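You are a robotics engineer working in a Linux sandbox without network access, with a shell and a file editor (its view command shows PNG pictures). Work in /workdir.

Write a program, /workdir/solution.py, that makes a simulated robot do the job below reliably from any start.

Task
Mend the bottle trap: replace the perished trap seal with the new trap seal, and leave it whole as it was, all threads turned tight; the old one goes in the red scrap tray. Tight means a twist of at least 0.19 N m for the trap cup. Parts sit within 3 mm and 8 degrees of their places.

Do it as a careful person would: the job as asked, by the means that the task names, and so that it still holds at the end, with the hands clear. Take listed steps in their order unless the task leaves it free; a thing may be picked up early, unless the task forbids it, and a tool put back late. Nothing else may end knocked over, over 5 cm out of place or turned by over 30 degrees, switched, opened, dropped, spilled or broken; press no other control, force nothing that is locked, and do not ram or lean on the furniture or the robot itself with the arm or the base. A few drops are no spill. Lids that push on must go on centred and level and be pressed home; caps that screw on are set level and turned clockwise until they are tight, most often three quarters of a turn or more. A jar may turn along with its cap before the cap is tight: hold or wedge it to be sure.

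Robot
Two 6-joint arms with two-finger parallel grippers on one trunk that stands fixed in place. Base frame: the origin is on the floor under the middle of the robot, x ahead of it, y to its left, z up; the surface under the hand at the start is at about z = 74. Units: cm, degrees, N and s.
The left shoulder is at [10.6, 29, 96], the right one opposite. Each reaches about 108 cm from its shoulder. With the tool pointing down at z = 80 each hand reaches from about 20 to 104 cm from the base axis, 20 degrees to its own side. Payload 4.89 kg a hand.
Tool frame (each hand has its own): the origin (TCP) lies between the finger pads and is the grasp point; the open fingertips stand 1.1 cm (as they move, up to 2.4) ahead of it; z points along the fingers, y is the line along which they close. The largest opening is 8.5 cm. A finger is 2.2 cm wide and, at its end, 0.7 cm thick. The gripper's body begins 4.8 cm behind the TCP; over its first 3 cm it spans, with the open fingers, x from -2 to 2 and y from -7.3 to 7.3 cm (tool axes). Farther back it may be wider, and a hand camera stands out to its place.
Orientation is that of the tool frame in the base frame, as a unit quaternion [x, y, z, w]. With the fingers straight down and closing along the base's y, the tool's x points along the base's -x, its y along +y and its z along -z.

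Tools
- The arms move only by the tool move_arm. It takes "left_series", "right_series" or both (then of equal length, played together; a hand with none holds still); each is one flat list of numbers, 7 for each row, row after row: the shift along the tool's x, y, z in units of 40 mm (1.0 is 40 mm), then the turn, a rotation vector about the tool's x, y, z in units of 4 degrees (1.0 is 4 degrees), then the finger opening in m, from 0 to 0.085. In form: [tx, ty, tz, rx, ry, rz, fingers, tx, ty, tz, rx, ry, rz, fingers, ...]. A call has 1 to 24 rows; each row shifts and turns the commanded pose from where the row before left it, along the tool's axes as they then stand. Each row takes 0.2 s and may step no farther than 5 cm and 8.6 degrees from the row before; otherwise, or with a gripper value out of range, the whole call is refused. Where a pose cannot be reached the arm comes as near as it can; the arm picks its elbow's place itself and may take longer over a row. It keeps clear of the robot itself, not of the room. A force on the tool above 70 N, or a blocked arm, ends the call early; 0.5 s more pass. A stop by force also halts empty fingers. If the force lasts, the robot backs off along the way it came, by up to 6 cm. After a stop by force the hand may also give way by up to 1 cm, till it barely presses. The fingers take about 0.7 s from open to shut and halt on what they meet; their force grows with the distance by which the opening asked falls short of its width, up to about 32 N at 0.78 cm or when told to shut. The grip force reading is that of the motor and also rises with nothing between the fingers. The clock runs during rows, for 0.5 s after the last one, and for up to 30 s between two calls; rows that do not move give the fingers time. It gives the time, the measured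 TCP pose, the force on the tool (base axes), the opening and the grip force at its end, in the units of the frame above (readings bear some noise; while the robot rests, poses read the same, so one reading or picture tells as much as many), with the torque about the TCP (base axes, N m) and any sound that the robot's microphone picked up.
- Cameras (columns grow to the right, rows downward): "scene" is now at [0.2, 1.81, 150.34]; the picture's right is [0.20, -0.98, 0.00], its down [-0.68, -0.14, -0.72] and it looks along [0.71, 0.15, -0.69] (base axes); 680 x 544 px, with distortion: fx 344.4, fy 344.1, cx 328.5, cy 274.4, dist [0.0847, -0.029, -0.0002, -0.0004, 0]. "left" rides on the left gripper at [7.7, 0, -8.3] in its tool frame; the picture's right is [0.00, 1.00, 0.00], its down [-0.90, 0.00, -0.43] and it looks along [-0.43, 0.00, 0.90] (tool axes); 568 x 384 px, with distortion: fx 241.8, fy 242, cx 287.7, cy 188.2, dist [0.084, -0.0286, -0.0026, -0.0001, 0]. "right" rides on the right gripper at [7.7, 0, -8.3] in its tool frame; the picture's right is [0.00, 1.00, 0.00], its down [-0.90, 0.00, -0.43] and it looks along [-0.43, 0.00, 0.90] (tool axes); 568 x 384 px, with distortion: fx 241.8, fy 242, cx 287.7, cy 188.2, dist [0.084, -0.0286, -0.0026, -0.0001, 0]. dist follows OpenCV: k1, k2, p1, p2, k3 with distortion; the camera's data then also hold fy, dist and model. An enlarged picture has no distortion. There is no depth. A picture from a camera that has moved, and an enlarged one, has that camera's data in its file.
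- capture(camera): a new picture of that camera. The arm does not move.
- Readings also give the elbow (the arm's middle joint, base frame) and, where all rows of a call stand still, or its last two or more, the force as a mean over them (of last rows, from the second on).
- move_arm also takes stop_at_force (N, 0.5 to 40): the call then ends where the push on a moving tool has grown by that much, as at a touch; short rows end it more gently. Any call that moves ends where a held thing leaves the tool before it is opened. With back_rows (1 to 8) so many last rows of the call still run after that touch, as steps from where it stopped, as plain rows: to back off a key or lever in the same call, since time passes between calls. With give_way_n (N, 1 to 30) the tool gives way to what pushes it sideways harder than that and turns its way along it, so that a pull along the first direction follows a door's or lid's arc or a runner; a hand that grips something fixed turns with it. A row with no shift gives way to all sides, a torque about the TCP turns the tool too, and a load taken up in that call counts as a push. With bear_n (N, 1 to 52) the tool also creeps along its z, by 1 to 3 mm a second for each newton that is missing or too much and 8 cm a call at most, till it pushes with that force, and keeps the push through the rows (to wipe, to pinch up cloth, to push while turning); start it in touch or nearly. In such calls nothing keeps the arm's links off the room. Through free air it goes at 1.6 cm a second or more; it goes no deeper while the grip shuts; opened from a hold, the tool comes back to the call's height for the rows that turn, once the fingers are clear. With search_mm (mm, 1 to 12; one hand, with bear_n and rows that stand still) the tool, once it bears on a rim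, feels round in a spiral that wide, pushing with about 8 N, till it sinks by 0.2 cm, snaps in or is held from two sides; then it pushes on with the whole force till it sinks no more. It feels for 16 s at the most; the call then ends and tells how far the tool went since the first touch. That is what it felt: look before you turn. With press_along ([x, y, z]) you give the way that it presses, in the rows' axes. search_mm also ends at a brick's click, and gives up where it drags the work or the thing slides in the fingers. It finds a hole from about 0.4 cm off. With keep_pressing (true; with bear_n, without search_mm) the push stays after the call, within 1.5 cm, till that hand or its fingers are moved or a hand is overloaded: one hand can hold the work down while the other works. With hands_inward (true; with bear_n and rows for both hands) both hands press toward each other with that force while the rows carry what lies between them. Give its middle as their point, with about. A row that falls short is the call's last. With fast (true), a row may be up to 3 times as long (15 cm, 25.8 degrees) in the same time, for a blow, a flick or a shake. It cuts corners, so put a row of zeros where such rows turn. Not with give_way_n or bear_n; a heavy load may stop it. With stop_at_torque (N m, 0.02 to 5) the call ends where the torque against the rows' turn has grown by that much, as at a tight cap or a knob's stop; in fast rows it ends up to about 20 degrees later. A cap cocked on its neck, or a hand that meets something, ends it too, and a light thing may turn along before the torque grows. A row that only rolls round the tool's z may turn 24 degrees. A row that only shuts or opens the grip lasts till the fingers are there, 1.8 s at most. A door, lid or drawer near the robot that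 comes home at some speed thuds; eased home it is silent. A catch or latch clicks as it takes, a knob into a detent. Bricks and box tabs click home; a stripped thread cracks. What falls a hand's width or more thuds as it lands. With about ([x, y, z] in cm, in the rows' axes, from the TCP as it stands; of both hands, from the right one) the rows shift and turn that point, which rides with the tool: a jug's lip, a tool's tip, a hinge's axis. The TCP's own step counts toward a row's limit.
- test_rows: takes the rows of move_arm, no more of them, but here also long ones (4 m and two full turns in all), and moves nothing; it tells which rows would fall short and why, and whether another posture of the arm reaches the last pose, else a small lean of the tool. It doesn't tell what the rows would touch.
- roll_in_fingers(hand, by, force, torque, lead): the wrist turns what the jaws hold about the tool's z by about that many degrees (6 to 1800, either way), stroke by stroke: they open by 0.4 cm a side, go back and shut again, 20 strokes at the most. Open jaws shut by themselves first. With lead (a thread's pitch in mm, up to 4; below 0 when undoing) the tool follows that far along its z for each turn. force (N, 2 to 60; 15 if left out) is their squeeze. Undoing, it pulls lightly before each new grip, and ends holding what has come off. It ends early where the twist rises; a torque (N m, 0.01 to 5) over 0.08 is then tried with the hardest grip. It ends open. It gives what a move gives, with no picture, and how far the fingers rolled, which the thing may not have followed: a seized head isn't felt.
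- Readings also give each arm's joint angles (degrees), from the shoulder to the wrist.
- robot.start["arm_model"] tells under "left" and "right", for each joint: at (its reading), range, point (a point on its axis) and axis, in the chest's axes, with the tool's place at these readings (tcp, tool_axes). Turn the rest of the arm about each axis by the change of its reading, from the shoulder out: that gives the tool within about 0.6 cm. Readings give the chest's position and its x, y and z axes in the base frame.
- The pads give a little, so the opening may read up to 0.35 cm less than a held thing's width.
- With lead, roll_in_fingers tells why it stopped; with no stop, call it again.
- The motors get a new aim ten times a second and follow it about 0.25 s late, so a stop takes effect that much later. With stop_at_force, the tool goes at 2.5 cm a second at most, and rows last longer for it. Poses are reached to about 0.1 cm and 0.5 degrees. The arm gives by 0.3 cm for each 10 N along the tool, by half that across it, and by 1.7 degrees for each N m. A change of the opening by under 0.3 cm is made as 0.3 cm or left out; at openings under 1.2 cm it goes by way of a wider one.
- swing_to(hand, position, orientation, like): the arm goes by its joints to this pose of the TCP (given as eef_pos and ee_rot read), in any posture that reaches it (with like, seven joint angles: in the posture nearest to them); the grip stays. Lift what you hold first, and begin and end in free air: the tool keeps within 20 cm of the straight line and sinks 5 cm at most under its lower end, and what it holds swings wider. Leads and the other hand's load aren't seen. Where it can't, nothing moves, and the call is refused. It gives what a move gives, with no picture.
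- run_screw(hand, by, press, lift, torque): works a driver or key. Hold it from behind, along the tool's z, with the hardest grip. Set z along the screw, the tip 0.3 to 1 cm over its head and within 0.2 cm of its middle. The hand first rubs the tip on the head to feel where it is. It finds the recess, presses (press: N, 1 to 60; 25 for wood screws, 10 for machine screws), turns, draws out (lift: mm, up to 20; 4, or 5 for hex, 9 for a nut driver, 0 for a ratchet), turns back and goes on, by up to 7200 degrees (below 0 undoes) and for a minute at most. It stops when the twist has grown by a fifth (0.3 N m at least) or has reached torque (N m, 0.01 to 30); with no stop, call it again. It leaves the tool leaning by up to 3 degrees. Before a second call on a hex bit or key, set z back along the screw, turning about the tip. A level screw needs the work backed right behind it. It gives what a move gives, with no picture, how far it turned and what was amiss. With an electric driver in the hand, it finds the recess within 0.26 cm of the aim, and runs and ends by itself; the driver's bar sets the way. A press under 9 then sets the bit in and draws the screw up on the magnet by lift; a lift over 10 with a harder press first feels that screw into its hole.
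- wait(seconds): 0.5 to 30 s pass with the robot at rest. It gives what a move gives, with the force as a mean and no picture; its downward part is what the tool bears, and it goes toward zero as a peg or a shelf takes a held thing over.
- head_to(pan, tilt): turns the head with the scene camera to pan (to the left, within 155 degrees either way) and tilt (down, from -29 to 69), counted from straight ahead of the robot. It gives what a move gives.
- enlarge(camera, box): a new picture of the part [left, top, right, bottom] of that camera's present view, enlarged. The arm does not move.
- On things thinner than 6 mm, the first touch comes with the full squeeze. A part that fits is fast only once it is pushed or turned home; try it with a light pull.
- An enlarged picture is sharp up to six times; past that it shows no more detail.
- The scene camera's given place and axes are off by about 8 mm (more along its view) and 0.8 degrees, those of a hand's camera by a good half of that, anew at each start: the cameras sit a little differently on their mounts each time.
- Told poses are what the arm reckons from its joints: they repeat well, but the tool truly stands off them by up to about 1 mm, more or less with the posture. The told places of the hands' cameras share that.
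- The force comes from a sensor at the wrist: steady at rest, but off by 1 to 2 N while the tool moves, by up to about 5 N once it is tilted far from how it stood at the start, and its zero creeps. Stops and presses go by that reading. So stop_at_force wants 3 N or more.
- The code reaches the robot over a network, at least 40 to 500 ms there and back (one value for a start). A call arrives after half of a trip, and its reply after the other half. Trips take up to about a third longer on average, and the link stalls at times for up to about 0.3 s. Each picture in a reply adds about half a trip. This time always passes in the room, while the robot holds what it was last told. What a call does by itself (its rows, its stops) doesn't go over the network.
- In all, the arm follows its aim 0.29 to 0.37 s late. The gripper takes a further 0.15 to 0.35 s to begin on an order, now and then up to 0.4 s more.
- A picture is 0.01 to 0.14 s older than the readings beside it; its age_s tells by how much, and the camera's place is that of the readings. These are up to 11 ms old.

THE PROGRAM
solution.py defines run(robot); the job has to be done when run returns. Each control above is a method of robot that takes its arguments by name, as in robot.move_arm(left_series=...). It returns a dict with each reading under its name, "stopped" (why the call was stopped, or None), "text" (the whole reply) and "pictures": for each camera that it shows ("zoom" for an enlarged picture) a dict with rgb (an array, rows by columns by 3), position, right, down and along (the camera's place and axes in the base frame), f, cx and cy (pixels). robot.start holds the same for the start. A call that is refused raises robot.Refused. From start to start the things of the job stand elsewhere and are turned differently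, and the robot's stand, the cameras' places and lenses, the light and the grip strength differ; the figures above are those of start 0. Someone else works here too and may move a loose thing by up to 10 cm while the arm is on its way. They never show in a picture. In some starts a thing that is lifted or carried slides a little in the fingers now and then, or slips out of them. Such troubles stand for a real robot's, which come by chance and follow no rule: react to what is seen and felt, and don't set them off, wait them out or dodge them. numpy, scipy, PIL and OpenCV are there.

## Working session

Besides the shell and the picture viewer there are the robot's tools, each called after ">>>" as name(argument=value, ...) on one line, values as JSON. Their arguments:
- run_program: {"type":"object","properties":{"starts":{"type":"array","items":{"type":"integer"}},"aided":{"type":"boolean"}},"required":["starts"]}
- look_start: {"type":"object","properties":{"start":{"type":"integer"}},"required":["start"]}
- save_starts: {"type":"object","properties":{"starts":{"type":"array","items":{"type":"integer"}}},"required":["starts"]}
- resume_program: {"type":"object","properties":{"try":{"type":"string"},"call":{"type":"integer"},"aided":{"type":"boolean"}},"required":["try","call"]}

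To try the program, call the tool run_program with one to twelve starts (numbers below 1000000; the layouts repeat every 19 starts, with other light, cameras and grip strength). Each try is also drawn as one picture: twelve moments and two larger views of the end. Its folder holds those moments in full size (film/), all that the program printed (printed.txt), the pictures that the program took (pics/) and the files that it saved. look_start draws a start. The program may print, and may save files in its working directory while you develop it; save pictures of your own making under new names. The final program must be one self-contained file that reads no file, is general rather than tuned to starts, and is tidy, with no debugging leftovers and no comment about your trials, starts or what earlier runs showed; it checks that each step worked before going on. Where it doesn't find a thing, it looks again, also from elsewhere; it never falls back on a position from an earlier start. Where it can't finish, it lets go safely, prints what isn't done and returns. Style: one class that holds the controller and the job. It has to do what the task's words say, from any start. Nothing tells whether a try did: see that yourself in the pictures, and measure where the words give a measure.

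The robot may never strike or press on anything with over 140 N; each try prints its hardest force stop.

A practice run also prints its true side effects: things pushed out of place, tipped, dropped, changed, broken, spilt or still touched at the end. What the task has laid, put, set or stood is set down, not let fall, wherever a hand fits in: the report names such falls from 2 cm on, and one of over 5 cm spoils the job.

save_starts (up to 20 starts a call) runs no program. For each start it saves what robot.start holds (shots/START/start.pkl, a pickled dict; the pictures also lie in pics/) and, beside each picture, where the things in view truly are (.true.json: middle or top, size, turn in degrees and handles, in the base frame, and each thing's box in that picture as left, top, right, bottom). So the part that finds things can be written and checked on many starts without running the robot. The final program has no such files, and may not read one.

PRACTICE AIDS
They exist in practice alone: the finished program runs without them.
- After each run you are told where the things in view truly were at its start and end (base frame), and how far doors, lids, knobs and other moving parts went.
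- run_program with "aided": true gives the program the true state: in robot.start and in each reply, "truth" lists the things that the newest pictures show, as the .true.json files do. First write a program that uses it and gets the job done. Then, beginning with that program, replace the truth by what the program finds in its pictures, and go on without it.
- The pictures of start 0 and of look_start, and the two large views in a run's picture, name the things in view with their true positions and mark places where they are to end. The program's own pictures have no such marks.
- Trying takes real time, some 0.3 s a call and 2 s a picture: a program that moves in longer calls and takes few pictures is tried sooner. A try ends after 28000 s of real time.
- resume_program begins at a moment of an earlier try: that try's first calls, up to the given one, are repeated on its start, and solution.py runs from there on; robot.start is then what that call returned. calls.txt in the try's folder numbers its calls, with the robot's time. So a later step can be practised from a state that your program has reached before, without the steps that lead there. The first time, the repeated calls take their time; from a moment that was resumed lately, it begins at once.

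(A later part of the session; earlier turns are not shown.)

```bash
cd /workdir && md5sum solution.py work/main.py && ls runs | grep -E '^08[01]' && cat work/tile.py && for s in 2000 2001 2004 2014 2016 2023; do d=$(ls -d runs/08[01]_start$s); echo $d; ls $d/pics | grep png | tail -8; cat $d/printed.txt | tail -20; done
```

```text
98ea9891118e8f587c7f764324f3ce82  solution.py
98ea9891118e8f587c7f764324f3ce82  work/main.py
080_start2000
080_start2001
080_start2002
080_start2003
080_start2004
080_start2005
080_start2006
080_start2007
080_start2008
080_start2009
080_start2010
080_start2011
081_start2012
081_start2013
081_start2014
081_start2015
081_start2016
081_start2017
081_start2018
081_start2019
081_start2020
081_start2021
081_start2022
081_start2023
import sys, numpy as np
from PIL import Image
out=sys.argv[1]; cols=int(sys.argv[2]); fs=sys.argv[3:]
ims=[Image.open(f).convert('RGB') for f in fs]
W=max(i.width for i in ims); H=max(i.height for i in ims)
rows=(len(ims)+cols-1)//cols
T=Image.new('RGB',(W*cols,H*rows))
for k,i in enumerate(ims): T.paste(i,((k%cols)*W,(k//cols)*H))
if T.width>1800: T=T.resize((1800,int(T.height*1800/T.width)),Image.LANCZOS)
T.save(out)
runs/080_start2000
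163_left.png
165_left.png
173_left.png
176_left.png
178_left.png
195_left.png
197_left.png
199_left.png
The cup is screwed down with a twist of 0.31 N m.
The trap is mended.
runs/080_start2001
227_left.png
229_left.png
237_left.png
239_left.png
241_left.png
258_left.png
260_left.png
262_left.png
The new seal slipped from the fingers.
The new seal is not on its seat yet.
The new seal stands on its edge.
The cup is screwed down with a twist of 0.31 N m.
The trap is mended.
runs/080_start2004
170_left.png
173_left.png
180_left.png
183_left.png
185_left.png
202_left.png
204_left.png
206_left.png
The cup is screwed down with a twist of 0.35 N m.
The trap is mended.
runs/081_start2014
162_left.png
164_left.png
172_left.png
175_left.png
177_left.png
194_left.png
196_left.png
198_left.png
The cup is screwed down with a twist of 0.35 N m.
The trap is mended.
runs/081_start2016
172_left.png
174_left.png
182_left.png
184_left.png
187_left.png
203_left.png
205_left.png
208_left.png
The cup is screwed down with a twist of 0.33 N m.
The trap is mended.
runs/081_start2023
194_left.png
196_left.png
204_left.png
206_left.png
208_left.png
225_left.png
227_left.png
229_left.png
The old seal slipped from the fingers.
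The old seal is not in the tray yet.
The cup is screwed down with a twist of 0.35 N m.
The trap is mended.
```

```bash
cd /workdir && ls runs/080_start2000 runs/080_start2000/film && ls runs/080_start2000/pics | grep png | tr '\n' ' ' && grep -n "def " solution.py
```

```text
runs/080_start2000:
calls.txt
film
film.png
pics
printed.txt
solution.py

runs/080_start2000/film:
00_0s.png
01_18s.png
02_45s.png
03_69s.png
04_95s.png
05_122s.png
06_159s.png
07_201s.png
08_252s.png
09_315s.png
10_394s.png
11_487s.png
000_left.png 000_right.png 000_scene.png 001_scene.png 006_left.png 008_left.png 011_left.png 014_left.png 017_left.png 019_left.png 023_left.png 025_left.png 028_left.png 116_left.png 118_left.png 120_left.png 134_left.png 138_left.png 141_left.png 144_left.png 146_left.png 151_left.png 161_left.png 163_left.png 165_left.png 173_left.png 176_left.png 178_left.png 195_left.png 197_left.png 199_left.png 28:    def __init__(self, robot):
49:    def part(name, colour, **facts):
61:    def use(self, hand):
68:    def reading(self, name):
71:    def width(self):
74:    def height(self):
77:    def at(self, xy, height):
81:    def attitude(yaw, pitch=0.0):
85:    def toward(angle):
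88:    def shoulder(self, hand):
91:    def heading(self, xy):
97:    def stretch(self, pos, yaw=0.0, pitch=0.0, hand=None):
104:    def in_reach(self, pos, yaw=0.0, pitch=0.0):
111:    def resync(self, share):
123:    def aim(self, pos, yaw=None, pitch=None, step=4.0, turn=7.0):
134:    def play(self, **options):
152:    def move(self, pos, yaw=None, pitch=None, step=4.0, **options):
161:    def roll(self, pos, yaw, rise=0.0, turn=20.0, **options):
167:    def fingers(self, opening):
174:    def search(self):
179:    def empty(self):
189:    def holds(self):
196:    def headroom(self, way, least):
203:    def travel(self, pos, yaw, pitch=0.0, height=LOOK):
228:    def disc(radius):
232:    def ring(x, y):
235:    def block(self, half_length, half_width, turn):
240:    def grid(centre, span, cell):
245:    def project(view, points):
254:    def overhead(self, view, mask, grid, height, unseen=np.nan):
259:    def view(self, camera):
269:        def ramp(value, low, high):
272:        def dip(value):
285:    def match(self, view, inside, outside, forms, centre, span, cell=0.1):
301:    def spot(self, view, part, centre, span, cell=0.1):
314:    def look_round(self, xy, least, spread):
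326:    def slots(self, views, places):
334:    def hoop(self, views, seal, grid, height, turn, tilt):
342:    def on_edge(self, views, seal, centre):
351:    def askew(self, seal):
358:    def sight(self, part, guess):
384:    def survey(self, offsets=NEAR):
388:    def guesses(self, part, views):
397:    def locate(self, part):
408:    def posts(self, centre, radius, heights):
411:    def frame(self, centre, half_length, half_width, turn, height):
416:    def bodies(self, but=None):
424:    def obstacles(self, but=None):
428:    def clearance(self, points, pos, yaw, pitch, opening):
437:    def plan(self, place, height, opening, aside=0.0, yaws=None, pitches=(0.0, 15.0, -15.0, 30.0, -30.0, 42.0), but=None):
455:    def bareness(self, place, radius):
459:    def free_place(self, part, pitches):
481:    def choose_hand(self):
505:    def park_hand(self, hand):
509:    def map_table(self, views):
520:    def model_trap(self, views):
532:    def find_trap(self):
558:    def over_trap(self, opening, turn=None):
565:    def probe(self):
574:    def press_seal(self):
584:    def back_out(self, distance):
589:    def approach(self, pos, yaw, pitch, clear, height=LOOK):
593:    def grip(self, part, pos, yaw, pitch, look):
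610:    def lower(self, pos, yaw, pitch):
620:    def release(self):
626:    def set_aside(self):
637:    def tip_over(self, lying, quarters):
643:        def pose(pitch, lift=0.0):
664:    def topple(self, seal, attempt):
668:        def room(way):
679:    def lay_flat(self, seal):
695:    def pick(self, part):
727:    def unscrew(self):
746:    def lift_sieve(self):
755:    def take_off(self, part):
770:    def lift_seal(self, height):
778:    def pull_seal(self, turn, height):
790:    def unhook_seal(self, seal, line):
797:    def bin_seal(self):
812:    def seal_in_tray(self):
822:    def scrap_old_seal(self):
839:    def hang_seal(self):
852:    def fit_new_seal(self):
871:    def put_on(self, part):
895:    def tighten(self):
918:    def screw_on_cup(self):
928:    def let_go(self):
938:    def run(self):
960:def run(robot):
```

```bash
cd /workdir && fs=""; for s in 2000 2001 2004; do d=$(ls -d runs/08[01]_start$s); for f in $(ls $d/pics | grep png | tail -9 | awk 'NR==1||NR==3||NR==6||NR==9'); do fs="$fs $d/pics/$f"; done; done; echo $fs; python work/tile.py work/chk_a.png 4 $fs
```

```text
runs/080_start2000/pics/161_left.png runs/080_start2000/pics/165_left.png runs/080_start2000/pics/178_left.png runs/080_start2000/pics/199_left.png runs/080_start2001/pics/225_left.png runs/080_start2001/pics/229_left.png runs/080_start2001/pics/241_left.png runs/080_start2001/pics/262_left.png runs/080_start2004/pics/168_left.png runs/080_start2004/pics/173_left.png runs/080_start2004/pics/185_left.png runs/080_start2004/pics/206_left.png
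```

View /workdir/work/chk_a.png

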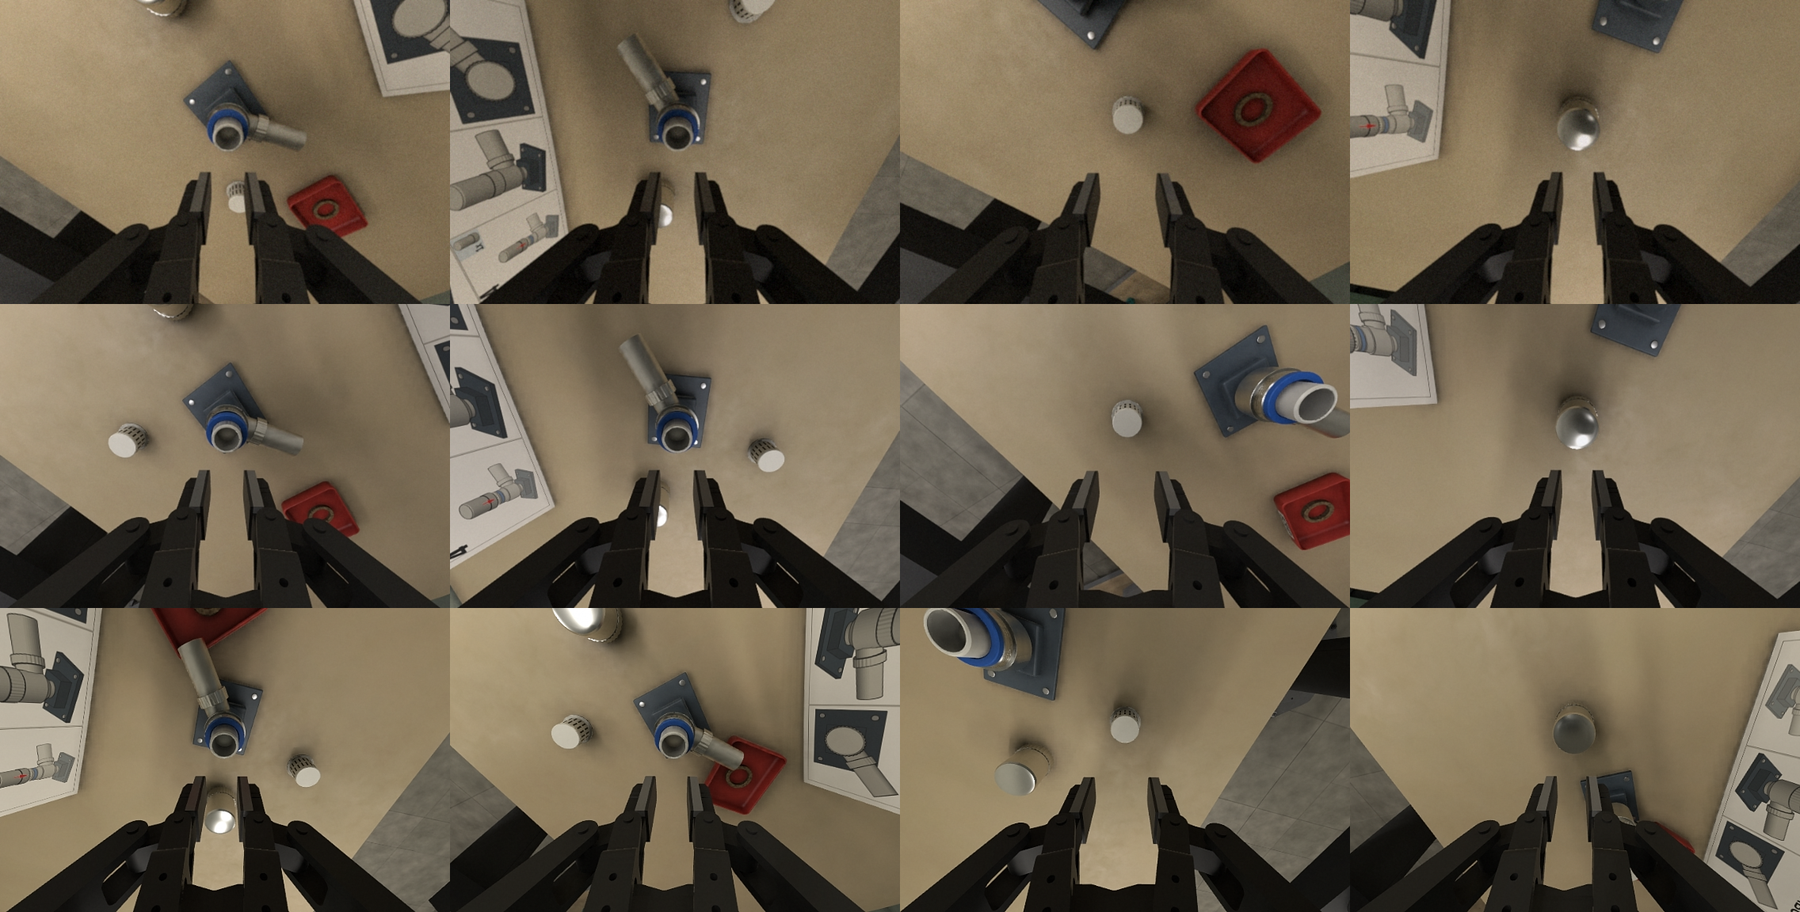

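```bash
cd /workdir && fs=""; for s in 2014 2016 2023; do d=$(ls -d runs/08[01]_start$s); for f in $(ls $d/pics | grep png | tail -9 | awk 'NR==1||NR==3||NR==6||NR==7'); do fs="$fs $d/pics/$f"; done; done; python work/tile.py work/chk_b.png 4 $fs; fs=""; for d in runs/08[01]_start*; do f=$(ls $d/pics | grep png | tail -3 | head -1); fs="$fs $d/pics/$f"; done; python work/tile.py work/chk_c.png 5 $fs; sed -n 852,961p solution.py
```

```text
    def fit_new_seal(self):
        """Hangs the new seal over the tube, sees that it has slid down level and presses it home."""
        seal, line = self.new_seal, None
        for _ in range(self.TRIES):
            if line is None:
                self.pick(seal)
                self.hang_seal()
            else:
                self.unhook_seal(seal, line)
            if self.holds() and self.set_aside():
                line = None
            elif (line := self.askew(seal)) is None and (proud := self.press_seal()) is not None:
                if proud < 0.2:
                    seal.place = None
                    return
                line = self.yaw
            print("The new seal is not on its seat yet.")
        raise RuntimeError("the new seal does not go on")

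    def put_on(self, part):
        """Sets the sieve on the trap, or the cup over the sieve."""
        seat, heading = part.seat - part.height + part.grip, self.heading(self.axis)
        for _ in range(self.TRIES):
            if part is self.cup and self.top < self.sieve.seat - 0.3:
                self.put_on(self.sieve)
            below = self.top
            self.pick(part)
            yaw = np.clip(self.yaw, heading - 135.0, heading + 135.0)
            if self.travel(self.at(self.axis, part.carry - 1.0), yaw, height=part.carry):
                self.move(self.at(self.axis, seat - 1.0), step=0.4, stop_at_force=4)
                if self.holds() and self.height() > seat + 0.3:
                    self.search()
            placed = self.holds()
            if placed:
                self.release()
            if self.probe() > below + 0.3:
                part.place = None
                if self.top < part.seat + 0.25 and (placed or part is self.cup):
                    return
                print(f"The {part.name} has to be set on again.")
                self.take_off(part)
        raise RuntimeError(f"the {part.name} does not go on")

    def tighten(self):
        """Screws the cup down, in steps that shrink as it resists, and tells whether it ended tight and home."""
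        height, heading, twist = self.top - 2.4, self.heading(self.axis), 0.0
        self.over_trap(8.5, 110.0)
        self.move(self.at(self.axis, height), step=1.0, stop_at_force=5)
        for _ in range(10):
            self.roll(self.at(self.axis, height), heading + 110.0)
            zero = self.reading("torque")[2]
            self.fingers(0.0)
            for _ in range(30):
                turn = np.clip(60.0 * (self.TIGHT + 0.06 - twist), 3.0, 20.0)
                height = max(height - self.PITCH * turn / 360.0, self.CUP_TOP - 2.45)
                self.aim(self.at(self.axis, height), self.yaw - turn)
                self.play(stop_at_torque=0.5)
                twist = self.reading("torque")[2] - zero
                if twist > self.TIGHT or self.yaw < heading - (100.0 if twist < 0.1 else 140.0):
                    break
            self.fingers(6.8)
            if twist > self.TIGHT:
                break
        print(f"The cup is screwed down with a twist of {twist:.2f} N m.")
        return self.probe() < self.CUP_TOP + 0.25 and twist > self.TIGHT

    def screw_on_cup(self):
        """Sets the cup on and screws it tight; one that does not run home is taken off and set on anew."""
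        for _ in range(3):
            self.put_on(self.cup)
            if self.tighten():
                return
            print("The cup did not screw home.")
            self.take_off(self.cup)
        raise RuntimeError("the cup does not screw home")

    def let_go(self):
        """Sets down what is held, opens the fingers and lifts the hand clear."""
        try:
            if self.holds():
                self.set_aside()
        finally:
            self.held = None
            self.fingers(min(self.width() + 2.0, 8.5))
            self.move(self.in_reach(self.at(self.pos, max(self.height(), 28.0))), pitch=0.0)

    def run(self):
        steps = [("find the trap", self.find_trap),
                 ("take the cup off", lambda: self.take_off(self.cup)),
                 ("take the sieve off", lambda: self.take_off(self.sieve)),
                 ("put the old seal in the scrap tray", self.scrap_old_seal),
                 ("fit the new seal", self.fit_new_seal),
                 ("put the sieve back", lambda: self.put_on(self.sieve)),
                 ("screw the cup on tight", self.screw_on_cup)]
        try:
            while steps:
                steps[0][1]()
                steps.pop(0)
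            print("The trap is mended.")
        except (RuntimeError, self.robot.Refused) as trouble:
            print(f"Stopped: {trouble}. Not done: {', '.join(name for name, _ in steps)}.")
        try:
            if self.hand:
                self.let_go()
        except (RuntimeError, self.robot.Refused) as trouble:
            print(f"The hand could not be taken clear: {trouble}.")


def run(robot):
    Mender(robot).run()
```

View /workdir/work/chk_b.png

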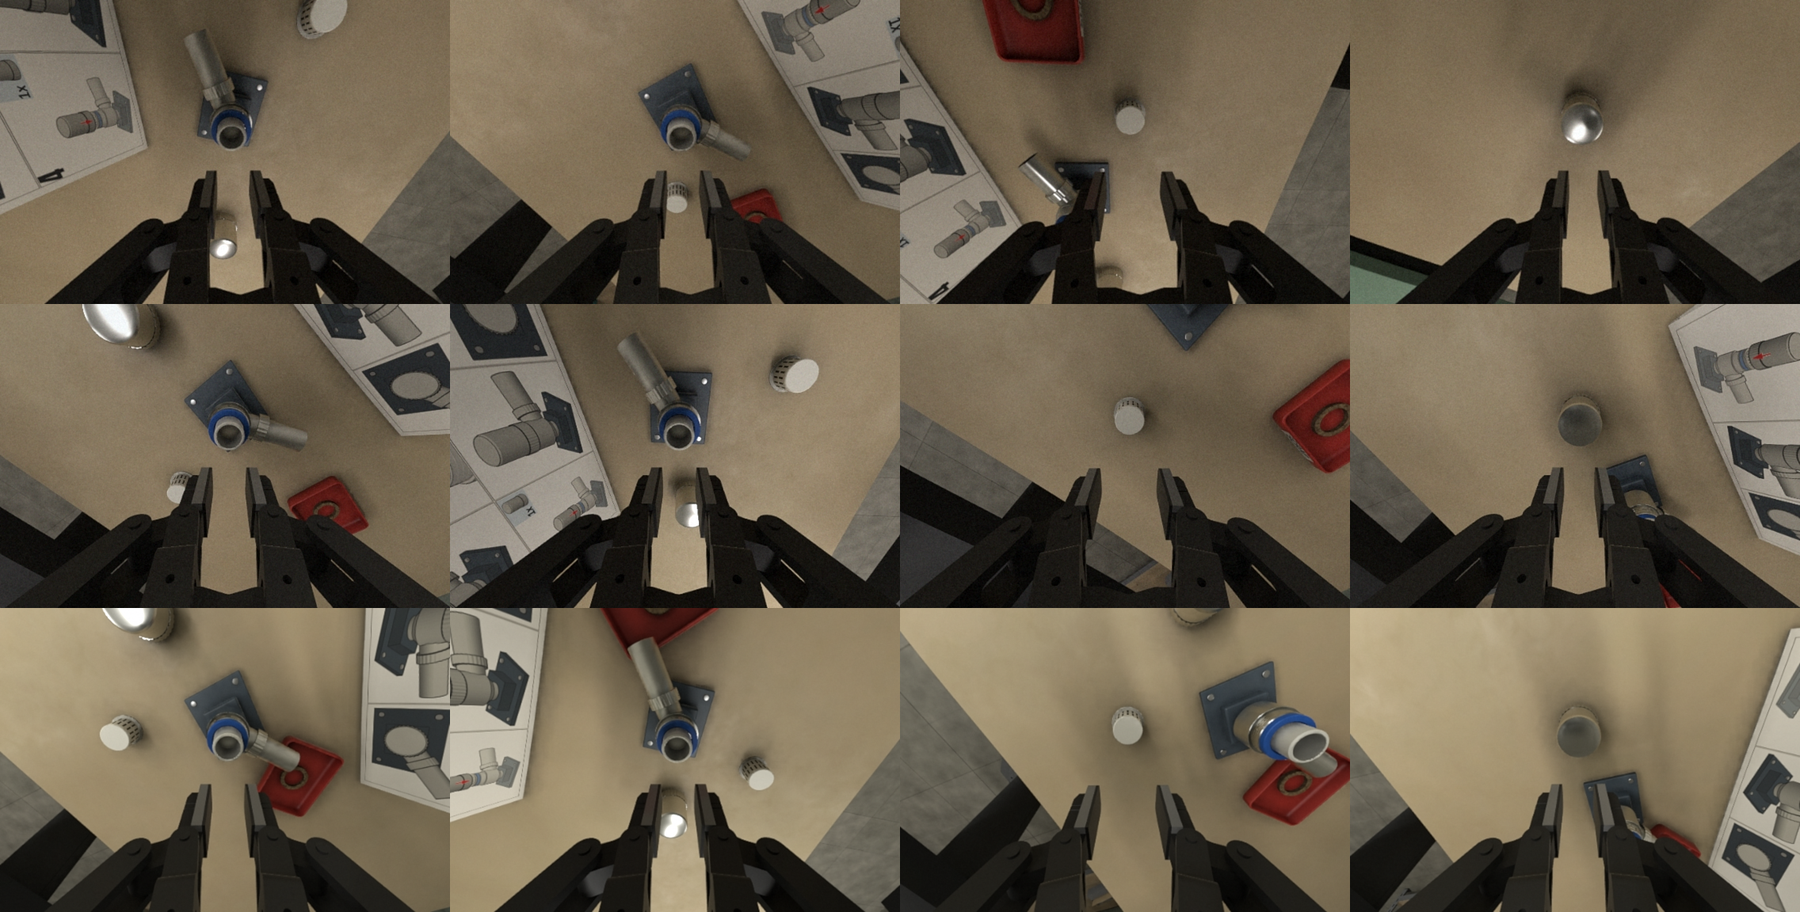

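View /workdir/work/chk_c.png

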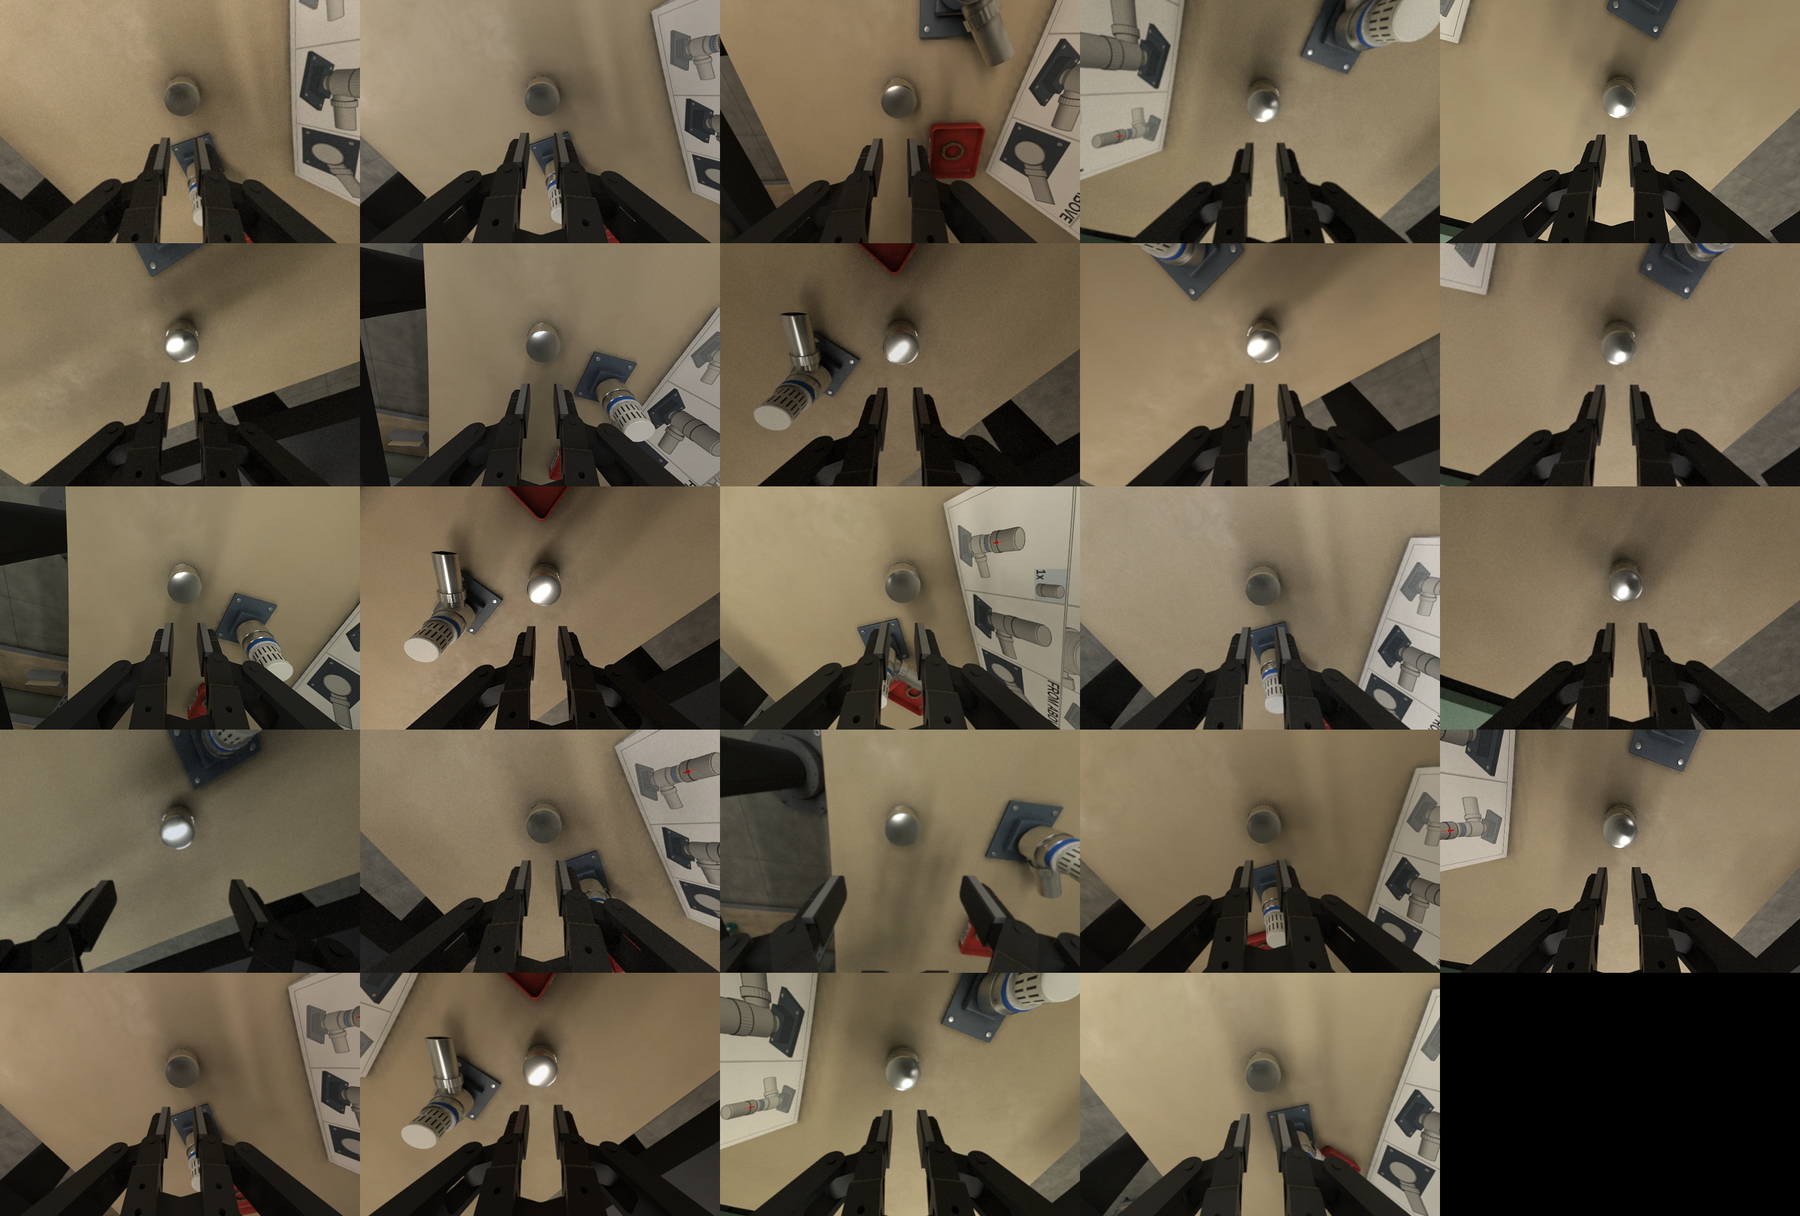

